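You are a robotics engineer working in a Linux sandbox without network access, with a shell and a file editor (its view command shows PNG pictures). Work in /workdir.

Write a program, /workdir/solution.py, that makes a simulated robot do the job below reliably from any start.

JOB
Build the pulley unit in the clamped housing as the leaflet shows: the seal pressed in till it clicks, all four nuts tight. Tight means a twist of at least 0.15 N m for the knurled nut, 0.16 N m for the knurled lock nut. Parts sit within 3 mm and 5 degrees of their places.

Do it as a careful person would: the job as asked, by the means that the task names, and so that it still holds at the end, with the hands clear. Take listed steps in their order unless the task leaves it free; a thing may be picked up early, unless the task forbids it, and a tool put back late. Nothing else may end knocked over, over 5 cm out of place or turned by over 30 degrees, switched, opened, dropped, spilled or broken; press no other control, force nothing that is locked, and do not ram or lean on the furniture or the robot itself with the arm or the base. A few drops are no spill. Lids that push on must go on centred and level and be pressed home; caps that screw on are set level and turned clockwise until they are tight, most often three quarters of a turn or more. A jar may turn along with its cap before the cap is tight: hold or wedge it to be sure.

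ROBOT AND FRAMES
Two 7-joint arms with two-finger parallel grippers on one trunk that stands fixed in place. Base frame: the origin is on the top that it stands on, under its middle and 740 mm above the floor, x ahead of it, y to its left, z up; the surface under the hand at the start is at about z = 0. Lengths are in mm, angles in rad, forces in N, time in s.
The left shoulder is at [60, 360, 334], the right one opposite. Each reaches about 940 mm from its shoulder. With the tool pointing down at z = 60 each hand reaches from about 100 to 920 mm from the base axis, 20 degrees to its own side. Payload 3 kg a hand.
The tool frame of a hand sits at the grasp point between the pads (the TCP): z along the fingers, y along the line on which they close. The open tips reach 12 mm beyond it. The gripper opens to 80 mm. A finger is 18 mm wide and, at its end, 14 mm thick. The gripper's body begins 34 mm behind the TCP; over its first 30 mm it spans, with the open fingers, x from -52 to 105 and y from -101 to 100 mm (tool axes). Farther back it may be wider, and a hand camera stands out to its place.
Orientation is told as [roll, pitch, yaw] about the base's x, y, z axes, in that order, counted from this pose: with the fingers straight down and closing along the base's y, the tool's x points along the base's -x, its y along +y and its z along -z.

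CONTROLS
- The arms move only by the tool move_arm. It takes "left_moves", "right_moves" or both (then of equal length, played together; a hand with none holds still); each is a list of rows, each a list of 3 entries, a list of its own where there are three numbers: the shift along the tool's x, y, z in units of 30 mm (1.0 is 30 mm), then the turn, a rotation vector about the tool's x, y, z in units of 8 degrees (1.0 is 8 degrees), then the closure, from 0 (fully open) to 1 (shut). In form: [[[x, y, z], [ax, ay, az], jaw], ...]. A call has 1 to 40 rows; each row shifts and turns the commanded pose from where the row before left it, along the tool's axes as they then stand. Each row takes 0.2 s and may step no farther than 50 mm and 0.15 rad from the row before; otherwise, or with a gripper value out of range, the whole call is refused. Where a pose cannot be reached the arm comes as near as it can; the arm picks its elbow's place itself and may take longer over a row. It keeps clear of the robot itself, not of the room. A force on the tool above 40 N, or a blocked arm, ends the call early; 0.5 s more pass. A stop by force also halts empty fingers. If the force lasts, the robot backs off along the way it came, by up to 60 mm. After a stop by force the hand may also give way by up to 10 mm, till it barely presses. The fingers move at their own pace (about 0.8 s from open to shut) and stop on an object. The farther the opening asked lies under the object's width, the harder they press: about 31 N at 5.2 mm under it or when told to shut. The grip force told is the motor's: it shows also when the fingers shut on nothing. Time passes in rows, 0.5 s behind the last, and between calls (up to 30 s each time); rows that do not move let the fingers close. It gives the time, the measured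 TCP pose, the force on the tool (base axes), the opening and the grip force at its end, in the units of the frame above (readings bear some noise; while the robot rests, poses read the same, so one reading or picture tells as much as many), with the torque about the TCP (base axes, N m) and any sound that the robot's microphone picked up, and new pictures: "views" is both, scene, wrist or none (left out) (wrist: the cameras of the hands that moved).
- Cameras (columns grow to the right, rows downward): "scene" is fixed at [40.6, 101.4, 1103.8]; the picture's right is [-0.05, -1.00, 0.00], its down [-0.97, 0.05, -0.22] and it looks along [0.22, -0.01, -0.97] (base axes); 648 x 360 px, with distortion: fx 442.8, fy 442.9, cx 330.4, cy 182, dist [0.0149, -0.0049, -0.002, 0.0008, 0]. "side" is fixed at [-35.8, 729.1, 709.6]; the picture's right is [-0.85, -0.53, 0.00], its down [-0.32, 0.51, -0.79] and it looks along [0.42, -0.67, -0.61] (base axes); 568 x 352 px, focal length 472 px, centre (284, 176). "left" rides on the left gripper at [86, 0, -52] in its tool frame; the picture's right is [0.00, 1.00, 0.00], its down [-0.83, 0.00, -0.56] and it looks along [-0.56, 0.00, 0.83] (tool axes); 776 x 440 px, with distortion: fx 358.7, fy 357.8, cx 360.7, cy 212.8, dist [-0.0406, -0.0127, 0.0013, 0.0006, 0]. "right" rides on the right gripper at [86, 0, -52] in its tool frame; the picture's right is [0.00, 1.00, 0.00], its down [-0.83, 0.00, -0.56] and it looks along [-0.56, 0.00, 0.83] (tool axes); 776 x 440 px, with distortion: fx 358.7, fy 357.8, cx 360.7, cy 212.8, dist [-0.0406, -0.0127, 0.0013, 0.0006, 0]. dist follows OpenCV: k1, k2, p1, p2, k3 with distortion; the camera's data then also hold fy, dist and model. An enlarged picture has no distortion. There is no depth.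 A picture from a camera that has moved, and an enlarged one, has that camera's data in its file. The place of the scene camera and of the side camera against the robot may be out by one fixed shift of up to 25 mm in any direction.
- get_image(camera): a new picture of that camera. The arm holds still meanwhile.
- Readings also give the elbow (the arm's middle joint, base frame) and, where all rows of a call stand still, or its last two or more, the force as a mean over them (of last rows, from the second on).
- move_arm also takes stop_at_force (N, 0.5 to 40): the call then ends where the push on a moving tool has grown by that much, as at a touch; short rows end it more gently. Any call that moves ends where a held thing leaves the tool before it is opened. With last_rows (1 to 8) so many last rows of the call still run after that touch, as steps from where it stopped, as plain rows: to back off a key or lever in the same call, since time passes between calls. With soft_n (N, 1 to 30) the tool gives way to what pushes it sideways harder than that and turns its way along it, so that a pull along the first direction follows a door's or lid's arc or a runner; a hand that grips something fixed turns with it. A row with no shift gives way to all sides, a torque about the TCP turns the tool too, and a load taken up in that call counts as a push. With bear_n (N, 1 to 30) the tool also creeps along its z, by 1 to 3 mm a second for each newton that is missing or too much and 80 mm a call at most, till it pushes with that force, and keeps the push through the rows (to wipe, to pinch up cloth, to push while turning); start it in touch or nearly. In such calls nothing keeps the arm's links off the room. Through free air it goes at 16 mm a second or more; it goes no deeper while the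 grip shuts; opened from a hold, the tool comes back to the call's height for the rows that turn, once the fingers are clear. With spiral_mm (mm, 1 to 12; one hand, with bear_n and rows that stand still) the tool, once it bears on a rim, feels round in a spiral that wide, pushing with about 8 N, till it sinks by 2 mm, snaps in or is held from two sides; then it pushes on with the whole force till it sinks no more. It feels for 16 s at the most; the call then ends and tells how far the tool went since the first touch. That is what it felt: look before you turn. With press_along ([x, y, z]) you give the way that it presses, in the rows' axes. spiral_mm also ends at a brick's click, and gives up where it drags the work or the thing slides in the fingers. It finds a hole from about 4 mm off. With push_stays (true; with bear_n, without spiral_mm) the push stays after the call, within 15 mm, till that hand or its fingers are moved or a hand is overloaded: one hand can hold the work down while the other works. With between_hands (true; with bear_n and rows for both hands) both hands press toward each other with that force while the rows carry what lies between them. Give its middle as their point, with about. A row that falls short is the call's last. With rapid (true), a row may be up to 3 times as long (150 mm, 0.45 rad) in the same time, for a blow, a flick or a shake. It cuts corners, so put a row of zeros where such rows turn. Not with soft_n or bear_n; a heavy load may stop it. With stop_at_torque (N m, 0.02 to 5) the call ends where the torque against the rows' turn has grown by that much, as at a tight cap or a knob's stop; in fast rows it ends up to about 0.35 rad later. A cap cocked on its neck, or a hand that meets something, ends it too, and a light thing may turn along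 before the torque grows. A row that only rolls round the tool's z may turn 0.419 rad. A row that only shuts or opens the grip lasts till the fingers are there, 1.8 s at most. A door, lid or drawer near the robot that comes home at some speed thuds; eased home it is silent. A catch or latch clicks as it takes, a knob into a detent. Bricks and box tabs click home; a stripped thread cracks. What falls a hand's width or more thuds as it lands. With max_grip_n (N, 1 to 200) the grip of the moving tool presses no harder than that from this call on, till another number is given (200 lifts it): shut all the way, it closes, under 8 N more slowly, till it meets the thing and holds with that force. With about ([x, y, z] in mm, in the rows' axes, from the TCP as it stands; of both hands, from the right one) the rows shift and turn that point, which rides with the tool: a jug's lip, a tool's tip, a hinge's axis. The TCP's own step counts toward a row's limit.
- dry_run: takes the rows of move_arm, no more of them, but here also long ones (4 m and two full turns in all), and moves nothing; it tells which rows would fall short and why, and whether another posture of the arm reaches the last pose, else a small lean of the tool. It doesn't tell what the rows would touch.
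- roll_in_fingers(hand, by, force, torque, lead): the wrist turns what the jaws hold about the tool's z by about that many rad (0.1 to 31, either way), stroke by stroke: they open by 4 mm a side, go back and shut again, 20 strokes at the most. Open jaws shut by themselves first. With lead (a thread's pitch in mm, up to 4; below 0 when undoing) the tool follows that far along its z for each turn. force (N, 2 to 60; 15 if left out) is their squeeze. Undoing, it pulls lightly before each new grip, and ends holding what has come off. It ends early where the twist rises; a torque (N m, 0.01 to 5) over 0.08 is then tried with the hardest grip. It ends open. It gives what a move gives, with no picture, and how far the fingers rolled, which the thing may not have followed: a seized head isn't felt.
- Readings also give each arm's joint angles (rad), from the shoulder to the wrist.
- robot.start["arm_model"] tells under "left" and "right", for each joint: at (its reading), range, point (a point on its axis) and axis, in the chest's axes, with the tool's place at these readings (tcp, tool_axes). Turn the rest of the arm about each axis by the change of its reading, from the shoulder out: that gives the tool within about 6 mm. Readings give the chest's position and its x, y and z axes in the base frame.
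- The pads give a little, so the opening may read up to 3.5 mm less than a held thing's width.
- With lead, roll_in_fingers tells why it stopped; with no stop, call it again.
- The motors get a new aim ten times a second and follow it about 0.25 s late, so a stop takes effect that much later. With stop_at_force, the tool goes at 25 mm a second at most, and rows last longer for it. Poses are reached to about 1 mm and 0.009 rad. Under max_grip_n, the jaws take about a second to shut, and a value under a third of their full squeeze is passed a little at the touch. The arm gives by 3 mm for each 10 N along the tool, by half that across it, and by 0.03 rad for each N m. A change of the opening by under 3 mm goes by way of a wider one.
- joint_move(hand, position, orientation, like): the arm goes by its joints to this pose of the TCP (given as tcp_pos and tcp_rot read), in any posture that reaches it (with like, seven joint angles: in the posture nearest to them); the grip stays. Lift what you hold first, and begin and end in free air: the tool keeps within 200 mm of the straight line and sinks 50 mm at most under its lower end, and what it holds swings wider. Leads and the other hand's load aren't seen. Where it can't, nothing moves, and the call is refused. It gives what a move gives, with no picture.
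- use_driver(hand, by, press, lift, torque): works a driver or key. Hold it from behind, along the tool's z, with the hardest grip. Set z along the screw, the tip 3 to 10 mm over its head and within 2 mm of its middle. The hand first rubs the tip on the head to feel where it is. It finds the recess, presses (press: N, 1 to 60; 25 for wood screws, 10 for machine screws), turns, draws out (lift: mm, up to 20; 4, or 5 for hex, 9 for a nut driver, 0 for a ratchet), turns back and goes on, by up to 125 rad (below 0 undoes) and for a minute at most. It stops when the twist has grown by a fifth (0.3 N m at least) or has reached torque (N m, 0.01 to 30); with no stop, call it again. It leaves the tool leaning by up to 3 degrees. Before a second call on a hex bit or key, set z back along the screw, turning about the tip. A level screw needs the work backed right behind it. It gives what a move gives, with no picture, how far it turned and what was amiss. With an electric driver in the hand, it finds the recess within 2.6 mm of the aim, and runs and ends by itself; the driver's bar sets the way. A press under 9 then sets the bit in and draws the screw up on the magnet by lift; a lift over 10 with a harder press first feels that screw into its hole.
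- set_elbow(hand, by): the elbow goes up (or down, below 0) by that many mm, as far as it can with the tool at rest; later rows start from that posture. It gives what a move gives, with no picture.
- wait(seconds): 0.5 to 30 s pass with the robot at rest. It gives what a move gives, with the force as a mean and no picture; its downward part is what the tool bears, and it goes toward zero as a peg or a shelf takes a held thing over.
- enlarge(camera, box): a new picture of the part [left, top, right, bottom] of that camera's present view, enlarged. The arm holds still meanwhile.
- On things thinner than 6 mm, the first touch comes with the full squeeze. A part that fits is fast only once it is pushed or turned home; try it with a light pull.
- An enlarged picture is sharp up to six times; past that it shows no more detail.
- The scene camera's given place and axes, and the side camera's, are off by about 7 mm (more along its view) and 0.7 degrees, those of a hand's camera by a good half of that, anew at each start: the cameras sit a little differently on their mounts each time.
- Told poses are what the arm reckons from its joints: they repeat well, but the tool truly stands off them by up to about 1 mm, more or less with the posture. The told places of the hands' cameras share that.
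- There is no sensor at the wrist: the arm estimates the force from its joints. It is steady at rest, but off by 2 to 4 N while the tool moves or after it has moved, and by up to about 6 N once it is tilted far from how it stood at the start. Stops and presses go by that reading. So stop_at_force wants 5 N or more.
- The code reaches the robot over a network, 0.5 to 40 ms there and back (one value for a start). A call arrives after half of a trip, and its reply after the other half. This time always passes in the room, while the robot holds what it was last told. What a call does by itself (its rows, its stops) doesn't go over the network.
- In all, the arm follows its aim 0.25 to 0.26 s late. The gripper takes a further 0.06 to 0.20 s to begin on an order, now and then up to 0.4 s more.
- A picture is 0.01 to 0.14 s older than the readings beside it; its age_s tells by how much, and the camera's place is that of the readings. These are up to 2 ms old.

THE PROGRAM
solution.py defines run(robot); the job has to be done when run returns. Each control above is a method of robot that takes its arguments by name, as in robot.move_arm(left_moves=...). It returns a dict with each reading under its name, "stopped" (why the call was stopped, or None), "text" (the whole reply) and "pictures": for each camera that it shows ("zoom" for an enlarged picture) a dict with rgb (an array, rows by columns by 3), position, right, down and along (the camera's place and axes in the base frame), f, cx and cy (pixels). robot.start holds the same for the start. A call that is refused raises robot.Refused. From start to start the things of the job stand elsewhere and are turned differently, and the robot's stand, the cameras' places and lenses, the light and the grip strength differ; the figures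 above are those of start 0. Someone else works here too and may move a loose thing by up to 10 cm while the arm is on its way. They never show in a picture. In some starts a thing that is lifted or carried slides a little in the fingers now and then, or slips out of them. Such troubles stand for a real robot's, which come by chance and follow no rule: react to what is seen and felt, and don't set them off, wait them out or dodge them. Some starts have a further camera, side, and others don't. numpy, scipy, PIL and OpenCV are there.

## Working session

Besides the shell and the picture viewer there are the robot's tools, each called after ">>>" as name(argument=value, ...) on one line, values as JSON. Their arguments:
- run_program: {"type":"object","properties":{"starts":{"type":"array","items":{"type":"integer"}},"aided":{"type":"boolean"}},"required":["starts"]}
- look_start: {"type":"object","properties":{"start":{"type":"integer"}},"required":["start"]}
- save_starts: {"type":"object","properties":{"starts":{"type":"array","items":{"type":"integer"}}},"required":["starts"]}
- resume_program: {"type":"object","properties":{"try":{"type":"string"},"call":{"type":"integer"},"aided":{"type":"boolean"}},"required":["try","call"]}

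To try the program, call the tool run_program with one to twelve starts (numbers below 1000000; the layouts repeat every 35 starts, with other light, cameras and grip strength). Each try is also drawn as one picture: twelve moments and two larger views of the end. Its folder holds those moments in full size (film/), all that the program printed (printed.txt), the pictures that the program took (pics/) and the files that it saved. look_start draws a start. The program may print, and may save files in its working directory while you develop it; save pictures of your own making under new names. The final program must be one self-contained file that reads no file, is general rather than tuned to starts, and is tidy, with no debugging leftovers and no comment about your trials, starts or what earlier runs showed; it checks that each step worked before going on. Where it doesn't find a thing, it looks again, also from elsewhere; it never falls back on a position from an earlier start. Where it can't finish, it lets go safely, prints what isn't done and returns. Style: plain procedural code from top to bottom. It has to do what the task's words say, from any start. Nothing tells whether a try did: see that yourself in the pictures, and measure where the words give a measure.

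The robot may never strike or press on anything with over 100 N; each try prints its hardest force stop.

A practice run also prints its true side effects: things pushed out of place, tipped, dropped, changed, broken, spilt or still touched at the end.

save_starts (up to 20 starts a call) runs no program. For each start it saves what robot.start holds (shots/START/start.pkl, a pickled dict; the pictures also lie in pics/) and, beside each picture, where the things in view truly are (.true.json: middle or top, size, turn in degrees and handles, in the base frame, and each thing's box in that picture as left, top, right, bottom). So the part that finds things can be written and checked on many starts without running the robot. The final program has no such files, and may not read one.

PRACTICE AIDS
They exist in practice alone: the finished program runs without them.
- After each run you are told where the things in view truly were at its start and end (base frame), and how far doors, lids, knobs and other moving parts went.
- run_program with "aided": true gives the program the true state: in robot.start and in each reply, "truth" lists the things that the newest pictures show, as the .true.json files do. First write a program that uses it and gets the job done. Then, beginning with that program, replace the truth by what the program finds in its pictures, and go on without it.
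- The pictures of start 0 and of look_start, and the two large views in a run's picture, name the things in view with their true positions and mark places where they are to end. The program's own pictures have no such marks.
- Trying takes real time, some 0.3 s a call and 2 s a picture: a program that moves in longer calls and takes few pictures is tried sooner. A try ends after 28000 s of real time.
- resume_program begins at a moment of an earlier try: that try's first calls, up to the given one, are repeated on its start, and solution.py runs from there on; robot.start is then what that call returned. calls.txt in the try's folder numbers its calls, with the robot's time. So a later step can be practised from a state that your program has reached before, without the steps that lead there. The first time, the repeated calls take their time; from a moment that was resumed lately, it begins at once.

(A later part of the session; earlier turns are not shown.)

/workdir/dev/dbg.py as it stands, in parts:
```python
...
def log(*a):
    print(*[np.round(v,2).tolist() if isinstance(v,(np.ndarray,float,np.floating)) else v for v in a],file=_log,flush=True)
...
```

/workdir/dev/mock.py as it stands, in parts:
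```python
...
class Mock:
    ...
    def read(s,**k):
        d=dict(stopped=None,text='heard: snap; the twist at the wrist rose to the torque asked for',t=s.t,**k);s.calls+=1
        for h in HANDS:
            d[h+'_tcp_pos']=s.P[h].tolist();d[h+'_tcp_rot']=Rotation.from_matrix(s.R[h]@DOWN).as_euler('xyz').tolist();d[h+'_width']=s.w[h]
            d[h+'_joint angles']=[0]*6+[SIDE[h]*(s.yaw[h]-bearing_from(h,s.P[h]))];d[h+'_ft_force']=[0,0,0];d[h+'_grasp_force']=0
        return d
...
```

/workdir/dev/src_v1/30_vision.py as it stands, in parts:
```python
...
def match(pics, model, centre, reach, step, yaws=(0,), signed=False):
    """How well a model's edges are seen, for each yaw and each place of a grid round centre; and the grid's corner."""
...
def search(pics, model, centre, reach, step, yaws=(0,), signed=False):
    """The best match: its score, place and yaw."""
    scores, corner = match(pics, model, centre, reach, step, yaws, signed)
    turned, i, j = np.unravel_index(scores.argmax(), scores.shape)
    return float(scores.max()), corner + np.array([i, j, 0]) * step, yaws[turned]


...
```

>>> run_program(starts=[71,73,77,81,83,88,89,90,92,94,103,104])

```text
start 71: the program ran to its end; ended at 1168 s after 452 calls; force stops 1, the hardest at 40 N; side effects: none; picture: runs/024_start71/film.png
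truly, at the start (base frame, mm): shaft middle [171.0, -111.0, 73.0], turned 173.0 degrees; ball bearing middle [139.0, 207.0, 8.0], turned 85.0 degrees; ball bearing middle [294.0, 197.0, 8.0], turned 90.0 degrees; brass spacer middle [308.0, 23.0, 8.0], turned -133.0 degrees; blue cover middle [338.0, -277.0, 12.0], turned -57.0 degrees; black sleeve middle [465.0, -262.0, 18.0], turned 17.0 degrees; belt pulley middle [292.0, 320.0, 10.0], turned -100.0 degrees; knurled nut middle [212.0, -233.0, 6.0], turned -86.0 degrees; knurled nut middle [407.0, -439.0, 6.0], turned 159.0 degrees; knurled nut middle [446.0, -397.0, 6.0], turned -9.0 degrees; shaft seal middle [224.0, -482.0, 5.0], turned -13.0 degrees; knurled lock nut middle [560.0, -417.0, 7.0], turned -175.0 degrees; leaflet middle [644.0, -139.0, 133.0], turned -84.0 degrees; shaft holder middle [420.0, 49.0, 8.0], turned -90.0 degrees
truly, at the end (base frame, mm): shaft middle [315.0, -126.0, 85.0], turned -178.0 degrees; ball bearing middle [315.0, -126.0, 75.0], turned 83.0 degrees; ball bearing middle [315.0, -126.0, 44.0], turned 63.0 degrees; brass spacer middle [315.0, -126.0, 59.0], turned -162.0 degrees; blue cover middle [327.0, -126.0, 95.0], turned -91.0 degrees; black sleeve middle [315.0, -126.0, 100.0], turned 52.0 degrees; belt pulley middle [291.0, 44.0, 10.0], turned -149.0 degrees; knurled nut middle [290.0, -169.0, 101.0], turned -173.0 degrees; knurled nut middle [290.0, -83.0, 101.0], turned -134.0 degrees; knurled nut middle [365.0, -126.0, 101.0], turned 11.0 degrees; shaft seal middle [315.0, -126.0, 105.0], turned 74.0 degrees; knurled lock nut middle [361.0, 44.0, 7.0], turned -165.0 degrees

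start 73: the program ran to its end; ended at 1150 s after 406 calls; force stops 1, the hardest at 40 N; side effects: none; picture: runs/024_start73/film.png
truly, at the start (base frame, mm): shaft middle [357.0, 42.0, 73.0], turned -38.0 degrees; ball bearing middle [458.0, -68.0, 8.0], turned -43.0 degrees; ball bearing middle [493.0, 180.0, 8.0], turned -158.0 degrees; brass spacer middle [206.0, 0.0, 8.0], turned -11.0 degrees; blue cover middle [210.0, -297.0, 12.0], turned -111.0 degrees; black sleeve middle [361.0, -281.0, 18.0], turned 138.0 degrees; belt pulley middle [158.0, 244.0, 10.0], turned -90.0 degrees; knurled nut middle [415.0, -247.0, 6.0], turned 93.0 degrees; knurled nut middle [246.0, -474.0, 6.0], turned -71.0 degrees; knurled nut middle [544.0, -515.0, 6.0], turned 1.0 degrees; shaft seal middle [411.0, -165.0, 5.0], turned 144.0 degrees; knurled lock nut middle [464.0, -299.0, 7.0], turned 124.0 degrees; leaflet middle [642.0, -209.0, 133.0], turned -83.0 degrees; shaft holder middle [420.0, 49.0, 8.0], turned -90.0 degrees
truly, at the end (base frame, mm): shaft middle [315.0, -126.0, 85.0], turned -88.0 degrees; ball bearing middle [315.0, -126.0, 75.0], turned 17.0 degrees; ball bearing middle [315.0, -126.0, 44.0], turned 170.0 degrees; brass spacer middle [315.0, -126.0, 59.0], turned -5.0 degrees; blue cover middle [327.0, -126.0, 95.0], turned -89.0 degrees; black sleeve middle [315.0, -126.0, 100.0], turned 175.0 degrees; belt pulley middle [290.0, 44.0, 10.0], turned -104.0 degrees; knurled nut middle [365.0, -126.0, 101.0], turned 115.0 degrees; knurled nut middle [290.0, -169.0, 101.0], turned -118.0 degrees; knurled nut middle [290.0, -83.0, 101.0], turned 74.0 degrees; shaft seal middle [315.0, -126.0, 105.0], turned 18.0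 degrees; knurled lock nut middle [360.0, 45.0, 7.0], turned 131.0 degrees; leaflet middle [642.0, -209.0, 133.0], turned -83.0 degrees

start 77: the program ran to its end; ended at 1304 s after 457 calls; force stops 2, the hardest at 40 N; side effects: none; picture: runs/024_start77/film.png
truly, at the start (base frame, mm): shaft middle [312.0, 175.0, 73.0], turned -41.0 degrees; ball bearing middle [389.0, 314.0, 8.0], turned 165.0 degrees; ball bearing middle [417.0, 110.0, 8.0], turned 60.0 degrees; brass spacer middle [198.0, 137.0, 8.0], turned 124.0 degrees; blue cover middle [321.0, -140.0, 12.0], turned 131.0 degrees; black sleeve middle [263.0, -386.0, 18.0], turned 161.0 degrees; belt pulley middle [297.0, 478.0, 10.0], turned -45.0 degrees; knurled nut middle [461.0, -158.0, 6.0], turned -146.0 degrees; knurled nut middle [478.0, -348.0, 6.0], turned 67.0 degrees; knurled nut middle [287.0, -285.0, 6.0], turned 153.0 degrees; shaft seal middle [450.0, -79.0, 5.0], turned 103.0 degrees; knurled lock nut middle [473.0, -226.0, 7.0], turned 100.0 degrees; leaflet middle [635.0, 64.0, 133.0], turned -96.0 degrees; shaft holder middle [420.0, 199.0, 8.0], turned -90.0 degrees
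truly, at the end (base frame, mm): shaft middle [315.0, 24.0, 85.0], turned -90.0 degrees; ball bearing middle [315.0, 24.0, 44.0], turned 119.0 degrees; ball bearing middle [315.0, 24.0, 75.0], turned 147.0 degrees; brass spacer middle [315.0, 24.0, 59.0], turned 79.0 degrees; blue cover middle [309.0, 14.0, 95.0], turned 150.0 degrees; black sleeve middle [315.0, 24.0, 100.0], turned -133.0 degrees; belt pulley middle [315.0, 24.0, 128.0], turned -133.0 degrees; knurled nut middle [290.0, 67.0, 101.0], turned -124.0 degrees; knurled nut middle [365.0, 24.0, 101.0], turned 78.0 degrees; knurled nut middle [290.0, -19.0, 101.0], turned -65.0 degrees; shaft seal middle [315.0, 24.0, 105.0], turned 135.0 degrees; knurled lock nut middle [315.0, 24.0, 146.0], turned 147.0 degrees; shaft holder middle [420.0, 199.0, 8.0], turned -90.0 degrees

start 81: the program ran to its end; ended at 967 s after 606 calls; force stops 0; side effects: none; picture: runs/024_start81/film.png
truly, at the start (base frame, mm): shaft middle [182.0, 293.0, 73.0], turned 30.0 degrees; ball bearing middle [266.0, 128.0, 8.0], turned 152.0 degrees; ball bearing middle [404.0, 234.0, 8.0], turned 110.0 degrees; brass spacer middle [284.0, 262.0, 8.0], turned 31.0 degrees; blue cover middle [203.0, -276.0, 12.0], turned -133.0 degrees; black sleeve middle [192.0, -413.0, 18.0], turned 40.0 degrees; belt pulley middle [165.0, 32.0, 10.0], turned 55.0 degrees; knurled nut middle [120.0, -82.0, 6.0], turned 70.0 degrees; knurled nut middle [366.0, -345.0, 6.0], turned 157.0 degrees; knurled nut middle [425.0, -389.0, 6.0], turned 77.0 degrees; shaft seal middle [381.0, 10.0, 5.0], turned 122.0 degrees; knurled lock nut middle [297.0, -414.0, 7.0], turned 18.0 degrees; leaflet middle [581.0, -71.0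, 133.0], turned -102.0 degrees; shaft holder middle [370.0, 99.0, 8.0], turned -90.0 degrees
truly, at the end (base frame, mm): shaft middle [265.0, -76.0, 85.0], turned -2.0 degrees; ball bearing middle [265.0, -76.0, 75.0], turned 130.0 degrees; ball bearing middle [265.0, -76.0, 44.0], turned 62.0 degrees; brass spacer middle [265.0, -76.0, 59.0], turned -15.0 degrees; blue cover middle [278.0, -76.0, 95.0], turned -90.0 degrees; black sleeve middle [192.0, -413.0, 18.0], turned 40.0 degrees; belt pulley middle [165.0, 32.0, 10.0], turned 55.0 degrees; knurled nut middle [240.0, -119.0, 101.0], turned 27.0 degrees; knurled nut middle [315.0, -76.0, 101.0], turned -179.0 degrees; knurled nut middle [240.0, -33.0, 101.0], turned 128.0 degrees; shaft seal middle [265.0, -76.0, 105.0], turned -170.0 degrees; knurled lock nut middle [297.0, -414.0, 7.0], turned 18.0 degrees; shaft holder middle [370.0, 99.0, 8.0], turned -90.0 degrees
Not done: the sleeve cannot be found or picked up

start 83: the program ran to its end; ended at 1063 s after 560 calls; force stops 0; side effects: none; picture: runs/024_start83/film.png
truly, at the start (base frame, mm): shaft middle [448.0, -62.0, 73.0], turned -78.0 degrees; ball bearing middle [526.0, 128.0, 8.0], turned 138.0 degrees; ball bearing middle [291.0, -5.0, 8.0], turned 148.0 degrees; brass spacer middle [394.0, 341.0, 8.0], turned 78.0 degrees; blue cover middle [476.0, -597.0, 12.0], turned 133.0 degrees; black sleeve middle [376.0, -357.0, 18.0], turned -46.0 degrees; belt pulley middle [275.0, 90.0, 10.0], turned -171.0 degrees; knurled nut middle [184.0, -441.0, 6.0], turned -92.0 degrees; knurled nut middle [190.0, -259.0, 6.0], turned 5.0 degrees; knurled nut middle [105.0, -198.0, 6.0], turned -104.0 degrees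; shaft seal middle [481.0, -201.0, 5.0], turned -57.0 degrees; knurled lock nut middle [297.0, -238.0, 7.0], turned -172.0 degrees; leaflet middle [636.0, -214.0, 133.0], turned -88.0 degrees; shaft holder middle [420.0, 49.0, 8.0], turned -90.0 degrees
truly, at the end (base frame, mm): shaft middle [315.0, -126.0, 85.0], turned 2.0 degrees; ball bearing middle [315.0, -126.0, 44.0], turned 98.0 degrees; ball bearing middle [315.0, -126.0, 75.0], turned 178.0 degrees; brass spacer middle [315.0, -126.0, 59.0], turned 13.0 degrees; blue cover middle [308.0, -137.0, 95.0], turned 150.0 degrees; black sleeve middle [315.0, -126.0, 100.0], turned 0.0 degrees; belt pulley middle [315.0, -126.0, 128.0], turned 172.0 degrees; knurled nut middle [290.0, -169.0, 101.0], turned -106.0 degrees; knurled nut middle [290.0, -83.0, 101.0], turned -34.0 degrees; knurled nut middle [365.0, -126.0, 101.0], turned -158.0 degrees; shaft seal middle [315.0, -126.0, 105.0], turned -31.0 degrees; knurled lock nut middle [297.0, -238.0, 7.0], turned -172.0 degrees; leaflet middle [636.0, -214.0, 133.0], turned -88.0 degrees
Not done: the lock nut cannot be found or picked up

start 88: the program ran to its end; ended at 1240 s after 508 calls; force stops 2, the hardest at 40 N; side effects: none; picture: runs/024_start88/film.png
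truly, at the start (base frame, mm): shaft middle [380.0, 266.0, 73.0], turned -66.0 degrees; ball bearing middle [318.0, 85.0, 8.0], turned -118.0 degrees; ball bearing middle [152.0, 27.0, 8.0], turned -121.0 degrees; brass spacer middle [426.0, 341.0, 8.0], turned -168.0 degrees; blue cover middle [175.0, -237.0, 12.0], turned -15.0 degrees; black sleeve middle [217.0, -522.0, 18.0], turned -68.0 degrees; belt pulley middle [182.0, 231.0, 10.0], turned -114.0 degrees; knurled nut middle [404.0, -23.0, 6.0], turned -169.0 degrees; knurled nut middle [500.0, -325.0, 6.0], turned -29.0 degrees; knurled nut middle [363.0, -489.0, 6.0], turned 169.0 degrees; shaft seal middle [417.0, -161.0, 5.0], turned -35.0 degrees; knurled lock nut middle [356.0, -335.0, 7.0], turned 102.0 degrees; leaflet middle [633.0, -126.0, 133.0], turned -88.0 degrees; shaft holder middle [420.0, 49.0, 8.0], turned -90.0 degrees
truly, at the end (base frame, mm): shaft middle [315.0, -126.0, 85.0], turned -178.0 degrees; ball bearing middle [315.0, -126.0, 75.0], turned -131.0 degrees; ball bearing middle [315.0, -126.0, 44.0], turned -144.0 degrees; brass spacer middle [315.0, -126.0, 59.0], turned 128.0 degrees; blue cover middle [327.0, -126.0, 95.0], turned -89.0 degrees; black sleeve middle [315.0, -126.0, 100.0], turned 8.0 degrees; belt pulley middle [290.0, 45.0, 10.0], turned -127.0 degrees; knurled nut middle [290.0, -169.0, 101.0], turned -136.0 degrees; knurled nut middle [290.0, -83.0, 101.0], turned 28.0 degrees; knurled nut middle [365.0, -126.0, 101.0], turned -144.0 degrees; shaft seal middle [315.0, -126.0, 105.0], turned 1.0 degrees; knurled lock nut middle [443.0, 0.0, 7.0], turned -15.0 degrees

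start 89: the program ran to its end; ended at 1559 s after 638 calls; force stops 0; side effects: none; picture: runs/024_start89/film.png
truly, at the start (base frame, mm): shaft middle [215.0, 270.0, 73.0], turned 131.0 degrees; ball bearing middle [416.0, -14.0, 8.0], turned -102.0 degrees; ball bearing middle [339.0, 281.0, 8.0], turned 140.0 degrees; brass spacer middle [207.0, -112.0, 8.0], turned -166.0 degrees; blue cover middle [400.0, -436.0, 12.0], turned -50.0 degrees; black sleeve middle [265.0, -387.0, 18.0], turned 88.0 degrees; belt pulley middle [524.0, 288.0, 10.0], turned 19.0 degrees; knurled nut middle [359.0, -199.0, 6.0], turned -15.0 degrees; knurled nut middle [407.0, -76.0, 6.0], turned -138.0 degrees; knurled nut middle [156.0, -222.0, 6.0], turned 130.0 degrees; shaft seal middle [427.0, -159.0, 5.0], turned 173.0 degrees; knurled lock nut middle [577.0, -372.0, 7.0], turned -109.0 degrees; leaflet middle [622.0, -24.0, 133.0], turned -89.0 degrees; shaft holder middle [420.0, 149.0, 8.0], turned -90.0 degrees
truly, at the end (base frame, mm): shaft middle [315.0, -26.0, 85.0], turned 92.0 degrees; ball bearing middle [315.0, -26.0, 75.0], turned 150.0 degrees; ball bearing middle [315.0, -26.0, 44.0], turned 60.0 degrees; brass spacer middle [315.0, -26.0, 59.0], turned -142.0 degrees; blue cover middle [309.0, -15.0, 95.0], turned 30.0 degrees; black sleeve middle [315.0, -26.0, 100.0], turned 145.0 degrees; belt pulley middle [290.0, 144.0, 10.0], turned -35.0 degrees; knurled nut middle [365.0, -26.0, 101.0], turned 12.0 degrees; knurled nut middle [290.0, 17.0, 101.0], turned 97.0 degrees; knurled nut middle [290.0, -69.0, 101.0], turned -6.0 degrees; shaft seal middle [315.0, -26.0, 105.0], turned -148.0 degrees; knurled lock nut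 middle [359.0, 144.0, 7.0], turned -14.0 degrees; shaft holder middle [424.0, 149.0, 8.0], turned -84.0 degrees

start 90: the program ran to its end; ended at 1238 s after 450 calls; force stops 0; side effects: none; picture: runs/024_start90/film.png
truly, at the start (base frame, mm): shaft middle [425.0, -90.0, 73.0], turned -167.0 degrees; ball bearing middle [283.0, 180.0, 8.0], turned 21.0 degrees; ball bearing middle [204.0, 308.0, 8.0], turned -32.0 degrees; brass spacer middle [370.0, 263.0, 8.0], turned -162.0 degrees; blue cover middle [187.0, -49.0, 12.0], turned 175.0 degrees; black sleeve middle [349.0, -366.0, 18.0], turned -21.0 degrees; belt pulley middle [293.0, 275.0, 10.0], turned -2.0 degrees; knurled nut middle [528.0, -355.0, 6.0], turned 170.0 degrees; knurled nut middle [332.0, -182.0, 6.0], turned -120.0 degrees; knurled nut middle [445.0, -315.0, 6.0], turned -91.0 degrees; shaft seal middle [464.0, 43.0, 5.0], turned -31.0 degrees; knurled lock nut middle [394.0, -304.0, 7.0], turned 137.0 degrees; shaft holder middle [420.0, 149.0, 8.0], turned -90.0 degrees; leaflet middle [615.0, -27.0, 133.0], turned -90.0 degrees
truly, at the end (base frame, mm): shaft middle [315.0, -26.0, 85.0], turned -93.0 degrees; ball bearing middle [315.0, -26.0, 44.0], turned -2.0 degrees; ball bearing middle [315.0, -26.0, 75.0], turned -114.0 degrees; brass spacer middle [315.0, -26.0, 59.0], turned 156.0 degrees; blue cover middle [309.0, -36.0, 95.0], turned 150.0 degrees; black sleeve middle [315.0, -26.0, 100.0], turned 46.0 degrees; belt pulley middle [315.0, -26.0, 128.0], turned -37.0 degrees; knurled nut middle [290.0, 17.0, 101.0], turned -177.0 degrees; knurled nut middle [365.0, -26.0, 101.0], turned -162.0 degrees; knurled nut middle [290.0, -69.0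, 101.0], turned -10.0 degrees; shaft seal middle [315.0, -26.0, 105.0], turned -60.0 degrees; knurled lock nut middle [315.0, -26.0, 146.0], turned -179.0 degrees; shaft holder middle [420.0, 149.0, 8.0], turned -90.0 degrees

start 92: the program ran to its end; ended at 350 s after 337 calls; force stops 0; side effects: none; picture: runs/024_start92/film.png
truly, at the start (base frame, mm): shaft middle [352.0, 41.0, 73.0], turned -179.0 degrees; ball bearing middle [291.0, 304.0, 8.0], turned -113.0 degrees; ball bearing middle [77.0, 222.0, 8.0], turned -24.0 degrees; brass spacer middle [358.0, 108.0, 8.0], turned 92.0 degrees; blue cover middle [271.0, -176.0, 12.0], turned -9.0 degrees; black sleeve middle [371.0, -201.0, 18.0], turned 88.0 degrees; belt pulley middle [285.0, 148.0, 10.0], turned -169.0 degrees; knurled nut middle [158.0, -57.0, 6.0], turned -165.0 degrees; knurled nut middle [183.0, -409.0, 6.0], turned 136.0 degrees; knurled nut middle [282.0, -441.0, 6.0], turned -129.0 degrees; shaft seal middle [398.0, -22.0, 5.0], turned -71.0 degrees; knurled lock nut middle [362.0, -279.0, 7.0], turned -51.0 degrees; leaflet middle [581.0, 60.0, 133.0], turned -89.0 degrees; shaft holder middle [370.0, 199.0, 8.0], turned -90.0 degrees
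truly, at the end (base frame, mm): shaft middle [265.0, 24.0, 85.0], turned -1.0 degrees; ball bearing middle [265.0, 24.0, 44.0], turned -165.0 degrees; ball bearing middle [77.0, 222.0, 8.0], turned -24.0 degrees; brass spacer middle [265.0, 24.0, 59.0], turned 28.0 degrees; blue cover middle [271.0, -176.0, 12.0], turned -9.0 degrees; black sleeve middle [371.0, -201.0, 18.0], turned 88.0 degrees; belt pulley middle [285.0, 148.0, 10.0], turned -169.0 degrees; knurled nut middle [158.0, -57.0, 6.0], turned -165.0 degrees; knurled nut middle [183.0, -409.0, 6.0], turned 136.0 degrees; knurled nut middle [282.0, -441.0, 6.0], turned -129.0 degrees; shaft seal middle [398.0, -22.0, 5.0], turned -71.0 degrees; knurled lock nut middle [362.0, -279.0, 7.0], turned -51.0 degrees; shaft holder middle [370.0, 199.0, 8.0], turned -90.0 degrees
Not done: the bearing cannot be found or picked up

start 94: the program ran to its end; ended at 1181 s after 405 calls; force stops 1, the hardest at 40 N; side effects: none; picture: runs/024_start94/film.png
truly, at the start (base frame, mm): shaft middle [407.0, 184.0, 73.0], turned 100.0 degrees; ball bearing middle [121.0, -77.0, 8.0], turned 129.0 degrees; ball bearing middle [417.0, -100.0, 8.0], turned -18.0 degrees; brass spacer middle [308.0, 22.0, 8.0], turned 93.0 degrees; blue cover middle [573.0, -486.0, 12.0], turned 17.0 degrees; black sleeve middle [325.0, -295.0, 18.0], turned 79.0 degrees; belt pulley middle [161.0, 213.0, 10.0], turned -68.0 degrees; knurled nut middle [368.0, -494.0, 6.0], turned 2.0 degrees; knurled nut middle [273.0, -458.0, 6.0], turned -51.0 degrees; knurled nut middle [432.0, -487.0, 6.0], turned -156.0 degrees; shaft seal middle [444.0, -420.0, 5.0], turned 87.0 degrees; knurled lock nut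 middle [247.0, -362.0, 7.0], turned -159.0 degrees; leaflet middle [581.0, -159.0, 133.0], turned -93.0 degrees; shaft holder middle [420.0, 49.0, 8.0], turned -90.0 degrees
truly, at the end (base frame, mm): shaft middle [315.0, -126.0, 85.0], turned 3.0 degrees; ball bearing middle [315.0, -126.0, 44.0], turned 141.0 degrees; ball bearing middle [315.0, -126.0, 75.0], turned 48.0 degrees; blue cover middle [309.0, -115.0, 95.0], turned 30.0 degrees; black sleeve middle [315.0, -126.0, 100.0], turned 115.0 degrees; belt pulley middle [290.0, 44.0, 10.0], turned -83.0 degrees; knurled nut middle [365.0, -126.0, 101.0], turned 44.0 degrees; knurled nut middle [290.0, -169.0, 101.0], turned -102.0 degrees; knurled nut middle [290.0, -83.0, 101.0], turned -53.0 degrees; shaft seal middle [315.0, -126.0, 105.0], turned 134.0 degrees; knurled lock nut middle [359.0, 44.0, 7.0], turned -171.0 degrees

start 103: the program ran to its end; ended at 768 s after 448 calls; force stops 0; side effects: none; picture: runs/024_start103/film.png
truly, at the start (base frame, mm): shaft middle [322.0, 128.0, 73.0], turned -120.0 degrees; ball bearing middle [413.0, -153.0, 8.0], turned 152.0 degrees; ball bearing middle [167.0, 39.0, 8.0], turned 177.0 degrees; brass spacer middle [417.0, 348.0, 8.0], turned -108.0 degrees; blue cover middle [165.0, -146.0, 12.0], turned -48.0 degrees; black sleeve middle [276.0, -337.0, 18.0], turned 71.0 degrees; belt pulley middle [365.0, 258.0, 10.0], turned 99.0 degrees; knurled nut middle [399.0, -6.0, 6.0], turned 58.0 degrees; knurled nut middle [478.0, -446.0, 6.0], turned 81.0 degrees; knurled nut middle [346.0, -368.0, 6.0], turned 47.0 degrees; shaft seal middle [418.0, -346.0, 5.0], turned 20.0 degrees; knurled lock nut middle [342.0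, -292.0, 7.0], turned 159.0 degrees; leaflet middle [583.0, -5.0, 133.0], turned -86.0 degrees; shaft holder middle [420.0, 149.0, 8.0], turned -90.0 degrees
truly, at the end (base frame, mm): shaft middle [315.0, -26.0, 85.0], turned 179.0 degrees; ball bearing middle [315.0, -26.0, 75.0], turned -146.0 degrees; ball bearing middle [315.0, -26.0, 44.0], turned -174.0 degrees; brass spacer middle [315.0, -26.0, 59.0], turned -174.0 degrees; blue cover middle [309.0, -16.0, 95.0], turned 30.0 degrees; black sleeve middle [276.0, -337.0, 18.0], turned 71.0 degrees; belt pulley middle [365.0, 258.0, 10.0], turned 99.0 degrees; knurled nut middle [399.0, -6.0, 6.0], turned 58.0 degrees; knurled nut middle [365.0, -26.0, 101.0], turned 114.0 degrees; knurled nut middle [290.0, 17.0, 101.0], turned 102.0 degrees; shaft seal middle [418.0, -346.0, 5.0], turned 20.0 degrees; knurled lock nut middle [342.0, -292.0, 7.0], turned 159.0 degrees; shaft holder middle [420.0, 149.0, 8.0], turned -90.0 degrees
Not done: the nut cannot be found or picked up

start 104: the program ran to its end; ended at 1389 s after 524 calls; force stops 2, the hardest at 40 N; side effects: none; picture: runs/024_start104/film.png
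truly, at the start (base frame, mm): shaft middle [378.0, -238.0, 73.0], turned 179.0 degrees; ball bearing middle [436.0, 185.0, 8.0], turned -85.0 degrees; ball bearing middle [429.0, -56.0, 8.0], turned -31.0 degrees; brass spacer middle [464.0, -158.0, 8.0], turned 152.0 degrees; blue cover middle [228.0, -374.0, 12.0], turned 171.0 degrees; black sleeve middle [312.0, -252.0, 18.0], turned 70.0 degrees; belt pulley middle [116.0, 134.0, 10.0], turned 70.0 degrees; knurled nut middle [351.0, -448.0, 6.0], turned -25.0 degrees; knurled nut middle [395.0, -309.0, 6.0], turned -44.0 degrees; knurled nut middle [446.0, -285.0, 6.0], turned -39.0 degrees; shaft seal middle [127.0, -132.0, 5.0], turned 146.0 degrees; knurled lock nut middle [414.0, -485.0, 7.0], turned -150.0 degrees; leaflet middle [629.0, -168.0, 133.0], turned -88.0 degrees; shaft holder middle [420.0, 49.0, 8.0], turned -90.0 degrees
truly, at the end (base frame, mm): shaft middle [315.0, -126.0, 85.0], turned -87.0 degrees; ball bearing middle [315.0, -126.0, 44.0], turned -140.0 degrees; ball bearing middle [315.0, -126.0, 75.0], turned 18.0 degrees; brass spacer middle [315.0, -126.0, 59.0], turned 171.0 degrees; blue cover middle [327.0, -126.0, 95.0], turned -90.0 degrees; black sleeve middle [315.0, -126.0, 100.0], turned 30.0 degrees; belt pulley middle [291.0, 44.0, 10.0], turned 30.0 degrees; knurled nut middle [290.0, -169.0, 101.0], turned 71.0 degrees; knurled nut middle [365.0, -126.0, 101.0], turned -34.0 degrees; knurled nut middle [290.0, -83.0, 101.0], turned 6.0 degrees; shaft seal middle [315.0, -126.0, 105.0], turned 165.0 degrees; knurled lock nut middle [360.0, 43.0, 7.0], turned -145.0 degrees
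```

```bash
cd /workdir; for s in 71 73 77 88 89 90 94 104; do echo "== $s"; grep -nE "heard|EXPERIMENT|UNDO|PRESS AGAIN|lost or|height seal|height lock| roll " runs/024_start$s/log.txt | sed -E 's/, /,/g; s/ stopped in row.*//; s/the twist at the wrist rose to the torque asked for/TIGHT/; s/fingers rolled//' | cut -c1-140; done
```

```text
== 71
223:    #176 392 roll r [364.8,-126.0,111.5,0.56,0.0] F[0.2,0.2,0.1] w28.9/0.1 : 0.035 strokes: 2 stopped: TIGHT
261:    #208 537 roll r [289.3,-83.0,111.5,1.95,0.0] F[-0.1,0.0,0.2] w29.8/0.2 : 0.75 strokes: 2 stopped: TIGHT
300:    #241 690 roll l [289.8,-169.1,111.8,-1.83,0.0] F[-0.6,1.0,0.7] w30.8/0.0 : 0.367 strokes: 2 stopped: TIGHT
326:height seal 102 0.54
330:    #265 734 move r [316.3,-125.1,124.8,0.74,0.78] F[-1.2,0.9,5.0] w32.7/0.1 heard: snap
334:height seal 102.0 0.56
455:height lock nut 147 0.78
467:    #381 962 roll r [313.8,-126.9,154.1,0.49,-0.0] F[0.5,1.9,-2.0] w48.1/0.1 : 0.995 strokes: 1
470:    #384 987 roll r [314.0,-127.3,153.8,1.22,0.0] F[0.4,0.1,-2.5] w47.5/0.1 : 0.035 strokes: 2 stopped: TIGHT
474:height lock nut 139.0 0.85
475:EXPERIMENT [': snap\nstopp']
478:    #390 996 move r [313.9,-127.6,154.0,1.17,0.01] F[-3.2,0.0,1.6] w30.6/32.0 heard: pop
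479:UNDO
510:height seal 102.5 0.61
514:PRESS AGAIN
515:    #424 1163 move r [316.6,-124.9,125.1,0.74,0.78] F[0.1,2.1,2.6] w35.3/0.0 heard: snap
== 73
223:    #176 399 roll r [365.5,-126.0,111.1,0.13,0.0] F[-2.2,0.2,0.9] w29.9/0.1 : 0.995 strokes: 2
226:    #179 425 roll r [364.9,-125.7,111.1,0.67,0.0] F[1.0,-0.1,-0.2] w29.7/0.1 : 0.698 strokes: 2 stopped: TIGHT
264:    #211 569 roll r [289.8,-82.7,111.3,2.46,0.0] F[-0.8,-0.3,1.8] w31.1/0.1 : 0.367 strokes: 2 stopped: TIGHT
303:    #244 718 roll l [290.0,-169.0,110.6,-1.66,-0.0] F[-2.5,-0.9,-1.1] w29.9/0.1 : 0.192 strokes: 2 stopped: TIGHT
329:height seal 102 0.59
333:    #268 764 move r [316.7,-123.9,124.5,0.75,0.78] F[0.9,-1.9,3.3] w32.9/0.1 heard: snap
337:height seal 101.0 0.59
402:height lock nut 147 0.77
414:    #333 947 roll r [314.8,-125.4,153.7,0.5,-0.0] F[-1.6,-0.8,0.5] w48.3/0.0 : 0.995 strokes: 1
417:    #336 972 roll r [315.1,-125.4,153.7,1.35,0.0] F[-0.3,0.3,0.6] w48.3/0.0 : 0.035 strokes: 2 stopped: TIGHT
421:height lock nut 138.5 0.84
422:EXPERIMENT [': snap\nstopp']
425:    #342 980 move r [315.1,-126.1,153.6,0.72,0.0] F[-0.6,-1.5,0.8] w31.3/30.0 heard: pop
426:UNDO
457:height seal 102.5 0.61
461:PRESS AGAIN
462:    #376 1145 move r [317.0,-124.0,124.4,0.74,0.78] F[-1.4,-0.8,3.2] w35.0/0.1 heard: snap
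== 77
225:    #178 410 roll r [365.4,24.0,111.6,0.19,0.0] F[-0.4,1.1,0.8] w31.0/0.0 : 0.995 strokes: 2
228:    #181 430 roll r [365.1,23.6,111.4,-0.25,-0.0] F[0.5,0.4,-0.3] w30.1/0.1 : 0.995 strokes: 1
231:    #184 459 roll r [365.2,23.9,111.6,0.17,-0.0] F[0.2,0.8,0.6] w30.1/0.1 : 0.995 strokes: 2
234:    #187 478 roll r [364.9,23.8,112.8,-0.25,-0.0] F[1.4,1.7,1.7] w29.9/0.0 : 0.995 strokes: 1
237:    #190 505 roll r [365.1,24.0,110.4,0.15,0.0] F[-0.7,1.9,0.5] w30.1/0.2 : 0.995 strokes: 2
240:    #193 532 roll r [365.0,24.0,111.5,0.18,0.0] F[0.2,1.6,0.5] w30.1/0.0 : 0.995 strokes: 2
280:    #227 692 roll r [289.3,67.5,111.0,2.29,0.0] F[1.5,1.4,0.7] w31.0/0.1 : 0.995 strokes: 2
283:    #230 712 roll r [289.6,68.0,111.4,1.85,0.0] F[0.7,2.7,0.8] w30.1/0.0 : 0.995 strokes: 1
286:    #233 740 roll r [289.2,67.7,111.3,2.49,-0.0] F[1.9,1.4,1.1] w30.1/0.0 : 0.995 strokes: 2
289:    #236 759 roll r [290.1,66.6,112.7,1.84,-0.0] F[0.0,0.9,1.5] w29.8/0.2 : 0.995 strokes: 1
292:    #239 779 roll r [289.8,67.2,110.6,1.85,0.0] F[0.9,1.9,0.1] w29.1/0.1 : 0.995 strokes: 1
295:    #242 799 roll r [289.6,67.6,111.4,1.84,-0.0] F[2.2,0.3,-0.4] w29.1/0.2 : 0.995 strokes: 1
396:    #329 1023 roll l [290.1,-17.0,111.5,-1.53,0.0] F[0.7,0.7,1.4] w29.0/0.0 : 0.035 strokes: 2 stopped: TIGHT
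422:height seal 101 0.6
426:    #353 1065 move r [316.5,26.8,125.1,0.99,0.78] F[0.6,2.5,0.8] w33.0/0.1 heard: snap
430:height seal 99.5 0.55
495:height lock nut 147 0.81
507:    #418 1255 roll r [315.4,24.6,153.9,0.74,-0.0] F[0.2,0.1,-0.2] w48.3/0.0 : 0.995 strokes: 1
510:    #421 1280 roll r [315.0,24.2,153.7,1.58,-0.0] F[-0.3,0.3,-0.1] w48.3/0.1 : 0.035 strokes: 2 stopped: TIGHT
514:height lock nut 139.0 0.9
515:EXPERIMENT [': snap\nstopp']
== 88
158:lost or askew bearing
288:    #228 465 roll r [364.8,-126.4,111.7,0.24,0.0] F[0.9,-1.1,0.0] w31.0/0.0 : 0.349 strokes: 2 stopped: TIGHT
326:    #260 608 roll r [289.7,-82.6,110.7,2.45,0.01] F[0.3,-1.6,0.4] w31.0/0.1 : 0.367 strokes: 2 stopped: TIGHT
365:    #293 755 roll l [290.0,-168.7,110.9,-1.39,-0.0] F[1.2,-2.1,0.1] w30.7/0.2 : 0.035 strokes: 2 stopped: TIGHT
391:height seal 102 0.56
395:    #317 796 move r [317.0,-124.3,124.5,0.74,0.78] F[3.0,-2.1,3.8] w33.0/0.4 heard: snap
399:height seal 101.0 0.56
522:height lock nut 147 0.76
534:    #434 1035 roll r [314.2,-125.8,153.6,0.49,-0.0] F[0.8,-2.4,0.1] w48.0/0.0 : 0.995 strokes: 1
537:    #437 1060 roll r [314.9,-126.0,154.0,1.23,0.0] F[0.1,-1.0,0.6] w48.6/0.1 : 0.035 strokes: 2 stopped: TIGHT
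541:height lock nut 139.0 0.86
542:EXPERIMENT [': snap\nstopp']
546:    #444 1072 move r [314.7,-125.5,154.4,1.5,0.0] F[0.6,-0.7,0.9] w39.0/0.1 heard: pop
547:UNDO
564:    #461 1194 move r [359.5,45.9,178.7,0.74,0.0] F[0.9,-1.4,0.3] w0.0/29.8 heard: thud
578:height seal 101.5 0.59
582:PRESS AGAIN
583:    #478 1234 move r [315.6,-124.1,124.8,0.74,0.78] F[2.6,-1.3,4.3] w35.5/0.1 heard: snap
== 89
247:lost or askew cover
358:    #283 523 roll r [365.8,-25.9,112.6,0.58,0.0] F[-0.1,-0.5,0.6] w28.8/0.1 : 0.035 strokes: 2 stopped: TIGHT
372:lost or askew nut
456:    #365 727 roll r [290.0,17.2,111.5,2.23,-0.0] F[0.5,1.0,-0.7] w30.0/0.1 : 0.995 strokes: 2
459:    #368 747 roll r [290.0,17.4,111.4,1.84,-0.0] F[0.7,1.5,0.0] w30.0/0.1 : 0.995 strokes: 1
462:    #371 775 roll r [290.0,17.4,112.1,2.44,0.0] F[0.6,1.4,0.3] w29.1/0.0 : 0.995 strokes: 2
465:    #374 794 roll r [290.0,17.4,112.1,1.84,-0.0] F[-0.6,1.9,-0.9] w28.8/0.1 : 0.995 strokes: 1
468:    #377 818 roll r [289.5,17.2,111.5,2.83,0.0] F[0.6,1.4,0.4] w29.1/0.1 : 0.035 strokes: 2 stopped: TIGHT
507:    #410 970 roll l [290.2,-68.7,113.4,-1.93,-0.0] F[-0.3,0.1,-1.0] w30.9/0.0 : 0.995 strokes: 2
510:    #413 998 roll l [290.1,-69.7,110.9,-1.72,-0.0] F[0.2,-0.2,-1.2] w30.0/0.1 : 0.995 strokes: 2
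513:    #416 1016 roll l [290.3,-69.7,111.6,-2.35,0.0] F[-0.1,-0.4,-2.0] w29.1/0.0 : 0.995 strokes: 1
516:    #419 1037 roll l [290.2,-69.5,111.6,-2.34,0.0] F[-0.1,-0.1,-2.2] w29.1/0.1 : 0.995 strokes: 1
519:    #422 1063 roll l [290.1,-69.5,111.5,-1.46,-0.0] F[-1.0,-0.4,-0.5] w29.7/0.0 : 0.698 strokes: 2 stopped: TIGHT
545:height seal 102 0.61
549:    #446 1106 move r [316.4,-23.3,125.0,0.92,0.78] F[-0.1,2.4,3.0] w33.0/0.0 heard: snap
553:height seal 101.0 0.56
609:    #492 1197 move r [530.9,-249.2,210.2,0.31,-0.0] F[-0.3,2.2,0.8] w0.0/26.9 heard: thud
610:lost or askew lock nut
676:height lock nut 147 0.79
688:    #563 1350 roll r [315.3,-25.9,153.3,0.67,0.0] F[1.0,1.7,-1.0] w48.3/0.1 : 0.995 strokes: 1
691:    #566 1375 roll r [314.9,-25.5,154.3,1.57,0.0] F[0.6,0.6,-0.2] w47.1/0.1 : 0.035 strokes: 2 stopped: TIGHT
695:height lock nut 140.0 0.91
696:EXPERIMENT [': snap\nstopp',': thud\nstopp']
699:    #572 1385 move r [314.8,-25.7,153.3,1.67,0.0] F[1.5,2.5,-0.3] w38.7/0.1 heard: pop
700:UNDO
731:height seal 101.5 0.65
735:PRESS AGAIN
736:    #606 1553 move r [316.7,-22.9,124.7,0.91,0.78] F[0.3,0.2,2.3] w34.5/0.0 heard: snap
== 90
200:    #155 271 move r [366.3,-25.3,190.2,0.73,-0.0] F[-0.3,1.5,-1.1] w0.0/17.0 heard: thud
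201:lost or askew nut
286:    #227 444 roll r [365.8,-25.5,111.6,-0.25,-0.0] F[-0.9,0.1,-0.2] w30.0/0.0 : 0.995 strokes: 1
289:    #230 464 roll r [366.2,-25.8,111.6,-0.25,0.0] F[-0.8,0.2,-1.0] w28.9/0.1 : 0.995 strokes: 1
292:    #233 492 roll r [366.2,-24.9,111.6,-0.28,0.0] F[-1.5,-0.3,0.0] w28.9/0.1 : 0.995 strokes: 2
295:    #236 517 roll r [365.6,-25.2,111.4,0.65,-0.0] F[-1.4,-0.7,0.1] w29.2/0.1 : 0.035 strokes: 2 stopped: TIGHT
333:    #268 658 roll r [290.3,16.9,111.6,1.85,-0.0] F[-0.9,0.8,-0.2] w30.0/0.1 : 0.995 strokes: 1
336:    #271 682 roll r [291.0,17.7,111.9,2.77,0.0] F[-1.6,-0.6,0.6] w29.2/0.0 : 0.035 strokes: 2 stopped: TIGHT
375:    #304 834 roll l [290.3,-68.5,111.4,-2.35,0.0] F[1.2,0.1,-0.7] w30.0/0.2 : 0.995 strokes: 1
378:    #307 855 roll l [290.3,-68.9,111.9,-2.35,-0.0] F[2.9,1.2,0.8] w29.2/0.1 : 0.995 strokes: 1
381:    #310 876 roll l [290.1,-69.0,111.9,-2.34,0.0] F[1.2,1.4,0.3] w28.9/0.1 : 0.995 strokes: 1
384:    #313 896 roll l [290.2,-69.1,111.7,-2.35,0.0] F[1.9,-0.1,-0.6] w28.9/0.0 : 0.995 strokes: 1
387:    #316 916 roll l [289.7,-69.1,111.7,-2.35,-0.0] F[1.2,-0.2,0.2] w28.9/0.0 : 0.995 strokes: 1
390:    #319 944 roll l [290.4,-68.8,112.7,-2.37,0.0] F[2.1,1.4,0.2] w28.9/0.0 : 0.995 strokes: 2
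417:height seal 103 0.58
421:    #344 995 move l [317.9,-28.2,125.1,-0.99,0.78] F[2.7,0.1,-0.5] w32.6/0.3 heard: snap
425:height seal 102.5 0.58
491:height lock nut 147 0.81
503:    #410 1185 roll r [315.2,-25.9,153.6,0.67,-0.0] F[-0.9,0.2,-1.0] w48.1/0.0 : 0.995 strokes: 1
506:    #413 1211 roll r [315.7,-24.8,153.1,1.4,0.0] F[0.2,0.5,0.0] w48.5/0.0 : 0.035 strokes: 2 stopped: TIGHT
510:height lock nut 139.5 0.87
511:EXPERIMENT [': thud\nstopp',': snap\nstopp']
== 94
223:    #176 398 roll r [365.4,-125.9,111.6,0.36,0.0] F[0.8,0.8,0.3] w30.0/0.1 : 0.209 strokes: 2 stopped: TIGHT
261:    #208 545 roll r [290.3,-83.0,111.4,2.62,-0.0] F[0.3,0.8,0.7] w28.9/0.0 : 0.192 strokes: 2 stopped: TIGHT
300:    #241 700 roll l [289.4,-169.4,111.3,-1.82,0.0] F[0.3,-0.6,-1.2] w30.1/0.0 : 0.995 strokes: 2
303:    #244 727 roll l [289.3,-169.7,110.8,-2.36,0.0] F[-0.8,-2.3,1.0] w28.8/0.0 : 0.995 strokes: 2
306:    #247 751 roll l [289.5,-169.4,110.9,-1.42,0.0] F[1.7,-2.6,0.5] w28.9/0.1 : 0.035 strokes: 2 stopped: TIGHT
332:height seal 104 0.61
336:    #271 793 move r [316.6,-124.2,125.0,0.74,0.78] F[1.6,2.0,2.1] w33.1/0.0 heard: snap
340:height seal 101.5 0.61
405:height lock nut 147 0.79
417:    #336 978 roll r [314.8,-126.0,153.4,0.49,-0.01] F[-0.2,1.2,1.7] w48.1/0.0 : 0.995 strokes: 1
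420:    #339 1003 roll r [314.8,-126.6,154.2,1.36,0.0] F[-0.5,1.1,-0.8] w47.5/0.0 : 0.035 strokes: 2 stopped: TIGHT
424:height lock nut 140.5 0.91
425:EXPERIMENT [': snap\nstopp']
428:    #345 1010 move r [315.4,-125.4,153.6,0.76,0.0] F[-0.9,0.7,-0.1] w31.0/25.1 heard: pop
429:UNDO
460:height seal 102.5 0.64
464:PRESS AGAIN
465:    #379 1176 move r [317.6,-124.8,125.1,0.74,0.79] F[1.7,0.8,2.4] w35.4/0.1 heard: snap
== 104
288:    #227 462 roll r [364.5,-125.7,110.4,-0.39,-0.01] F[0.2,-0.8,-0.3] w28.8/0.0 : 0.995 strokes: 2
291:    #230 487 roll r [364.2,-126.3,111.1,0.52,-0.0] F[0.5,-0.6,-0.7] w30.1/0.1 : 0.192 strokes: 2 stopped: TIGHT
329:    #262 634 roll r [289.7,-82.3,111.1,2.44,0.0] F[0.1,-0.6,-0.3] w31.0/0.1 : 0.995 strokes: 2
332:    #265 653 roll r [289.9,-82.6,113.0,1.84,0.0] F[-2.3,0.3,-0.4] w28.8/0.0 : 0.995 strokes: 1
335:    #268 673 roll r [290.2,-83.0,111.4,1.85,-0.0] F[0.2,-1.4,-0.6] w29.1/0.1 : 0.995 strokes: 1
338:    #271 694 roll r [290.0,-81.9,111.4,1.84,0.0] F[-0.8,-1.0,-0.3] w29.1/0.0 : 0.995 strokes: 1
341:    #274 714 roll r [290.4,-82.7,111.1,1.84,0.0] F[-0.4,-0.9,0.1] w28.8/0.0 : 0.995 strokes: 1
344:    #277 743 roll r [290.0,-82.4,110.7,1.85,0.0] F[0.9,-1.5,0.1] w28.8/0.1 : 0.995 strokes: 2
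385:    #312 910 roll l [290.0,-170.1,111.3,-1.54,0.0] F[-1.0,-0.1,0.1] w29.1/0.1 : 0.035 strokes: 2 stopped: TIGHT
410:height seal 103 0.59
414:    #335 945 move l [316.2,-128.2,124.8,-1.08,0.78] F[-1.0,-0.5,2.2] w33.2/0.0 heard: snap
418:height seal 102.0 0.58
452:lost or askew pulley
540:height lock nut 148 0.83
552:    #450 1174 roll r [314.7,-126.8,154.1,0.49,-0.0] F[0.6,-0.5,1.0] w48.4/0.0 : 0.995 strokes: 1
555:    #453 1200 roll r [315.1,-126.1,154.1,1.32,-0.0] F[-0.2,-0.3,0.4] w47.7/0.0 : 0.035 strokes: 2 stopped: TIGHT
559:height lock nut 140.0 0.9
560:EXPERIMENT [': snap\nstopp']
565:    #461 1217 move r [315.0,-126.3,153.6,1.3,0.0] F[-1.4,0.1,3.0] w31.0/26.0 heard: pop
566:UNDO
597:height seal 103.0 0.59
601:PRESS AGAIN
602:    #495 1383 move r [316.6,-124.6,125.3,0.74,0.78] F[0.5,-0.1,3.6] w35.0/0.1 heard: snap
```

```bash
cd /workdir; cat > dev/odd.py <<'E'
import sys,re
# odd.py run... : the unusual lines of logs, each with a little context
for run in sys.argv[1:]:
    L=[l.rstrip() for l in open(run+'/log.txt') if not re.match(r'    #\d+ pic$',l)]
    print('==',run)
    first=True;out=[]
    for i,l in enumerate(L):
        if l.startswith('EXPERIMENT'): break
        bad=l.startswith('lost') or 'out of reach' in l or 'blocked' in l or 'left the' in l or 'leaves' in l or 'thud' in l or 'pop' in l or 'crack' in l or 'exceed' in l
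        if l.startswith('locate') and float(re.search(r' (-?\d\.\d+) \[',l).group(1))<.45: bad=True
        if l.startswith('in hand'):
            sc=float(re.search(r' (-?\d\.\d+) \[',l).group(1)); x=eval(re.search(r'\[.*?\]',l).group(0))
            if sc<.45 or max(map(abs,x[:3]))>3.2 or abs(x[3])>4: bad=True
        if 'stopped' in l and 'roll' not in l and 'as much as was asked' not in l: bad=True
        if bad: out.append(i)
    for i in out: print(re.sub(r'(\d)\.0\b',r'\1',L[i].strip().replace(', ',','))[:230])
E
python dev/odd.py runs/024_start*
```

```text
== runs/024_start103
in hand shaft 0.26 [0.02,-0.6,1.8,-2.18,0] 0.45 y -0.86
== runs/024_start104
in hand shaft 0.26 [1.74,-0.26,0.1,-3.5,0] 0.44 y 0.31
#363 995 move r [124.3,128.4,211.2,1.44,-0.01] F[0.7,-2.4,-0.2] w0/18.4 stopped in row 7 (right hand): the held thing left the tool; the commanded pose is now the measured one
lost or askew pulley
== runs/024_start71
in hand shaft 0.25 [1.69,0.13,0.11,-3.14,0] 0.38 y -0.49
== runs/024_start73
in hand shaft 0.22 [0.98,-0.92,0.1,-1.21,0] 0.32 y -0.94
in hand cover 0.46 [-0.34,0.24,1.54,-25.15,-0.97] 0.6 y 0.52
== runs/024_start77
in hand shaft 0.27 [0.3,0.07,1.32,-2.41,-0] 0.41 y -0.55
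#311 897 move r [291.1,-19.2,115.5,3.31,0.15] F[0.9,1.2,1.2] w17.9/29 the right tool went since the first touch: [0,-0.1,-2.1] stopped in row 2 (right hand): it sank and bears again,or is held from two sides; the commanded pose is
== runs/024_start81
in hand shaft 0.36 [-0.15,-0.58,0.1,0.63,0] 0.44 y -0.83
#139 242 move r [235.5,-177.6,211,0.92,0.6] F[-0.5,3,-1.3] w0/25.4 stopped in row 8 (right hand): the held thing left the tool; the commanded pose is now the measured one
lost or askew cover
in hand cover 0.44 [-1.23,0.85,0.25,0.08,0.11] 0.51 y 0.89
lost or askew nut
#206 334 move l [469.6,379.3,330.2,-1.57,0] F[0.7,0.9,-2.1] w80.1/0.1 stopped in row 1 (right hand): the held thing left the tool; the commanded pose is now the measured one
in hand nut 0.69 [-1.09,0.9,4.21,-1.81,-0] 0.83 y 0.82
== runs/024_start83
in hand shaft 0.27 [0.34,0.07,1.33,-1.84,0] 0.37 y 0.3
#299 906 move r [313.5,-127.1,123.4,0.85,-0.01] F[1.7,-1.4,0.5] w30.4/28.5 the right tool went since the first touch: [-0.9,-0.7,0.1] heard: pop stopped in row 2 (right hand): it sank and bears again,or is held from two sides; the
== runs/024_start88
in hand shaft 0.23 [-0.95,-0.86,1.37,-4.16,-0] 0.4 y -0.07
#123 215 move l [317.4,85.6,38.7,-0.83,0] F[-0.1,-0.8,-0.6] w0/20 stopped in row 4 (left hand): the held thing left the tool; the commanded pose is now the measured one
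lost or askew bearing
#325 809 move r [216.3,-522.1,53.4,-0.8,0.3] F[-0.6,-1.4,0.9] w47.4/0 right hand out of reach,approached as far as the arm can: row 3 (row 3: the arm would meet the robot's body; short by 4 mm and 0 rad)
in hand sleeve 0.75 [-2.62,0.28,1.92,-19.25,0] 0.49 y 0.3
#384 872 move r [316.1,-124.8,155.8,0.82,0.92] F[3.7,-2.2,-3.3] w30.1/38 the right tool went since the first touch: [0.3,0.8,-17.2] stopped in row 2 (right hand): it sank and bears again,or is held from two sides; the commanded po
== runs/024_start89
in hand shaft 0.37 [-0.73,-0.72,0.79,1.44,-0] 0.41 y -1.14
in hand cover 0.35 [-0.54,1.18,6.12,0.89,3.4] 0.54 y 0.57
lost or askew cover
lost or askew nut
#294 542 move l [470,423.3,330.2,-1.57,0] F[0.9,-0.5,-0.1] w80.1/0.2 stopped in row 1 (right hand): the held thing left the tool; the commanded pose is now the measured one
#462 1142 move r [313.7,-27.2,124.8,1.01,0.43] F[2.2,1.9,0.1] w30.3/37.1 the right tool went since the first touch: [-0.9,0,0.1] stopped in row 2 (right hand): it sank and bears again,or is held from two sides; the commanded pose 
#492 1197 move r [530.9,-249.2,210.2,0.31,-0] F[-0.3,2.2,0.8] w0/26.9 heard: thud stopped in row 11 (right hand): the held thing left the tool; the commanded pose is now the measured one
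lost or askew lock nut
== runs/024_start90
in hand shaft 0.3 [3.65,-0.15,1.81,-6.32,0] 0.41 y -0.33
#155 271 move r [366.3,-25.3,190.2,0.73,-0] F[-0.3,1.5,-1.1] w0/17 heard: thud stopped in row 13 (right hand): the held thing left the tool; the commanded pose is now the measured one
lost or askew nut
== runs/024_start92
in hand shaft 0.36 [-1.63,-0.85,2.84,-3.58,-0] 0.47 y -0.83
== runs/024_start94
in hand shaft 0.22 [0.56,0.29,1.44,-2.4,0] 0.32 y 0.09
```

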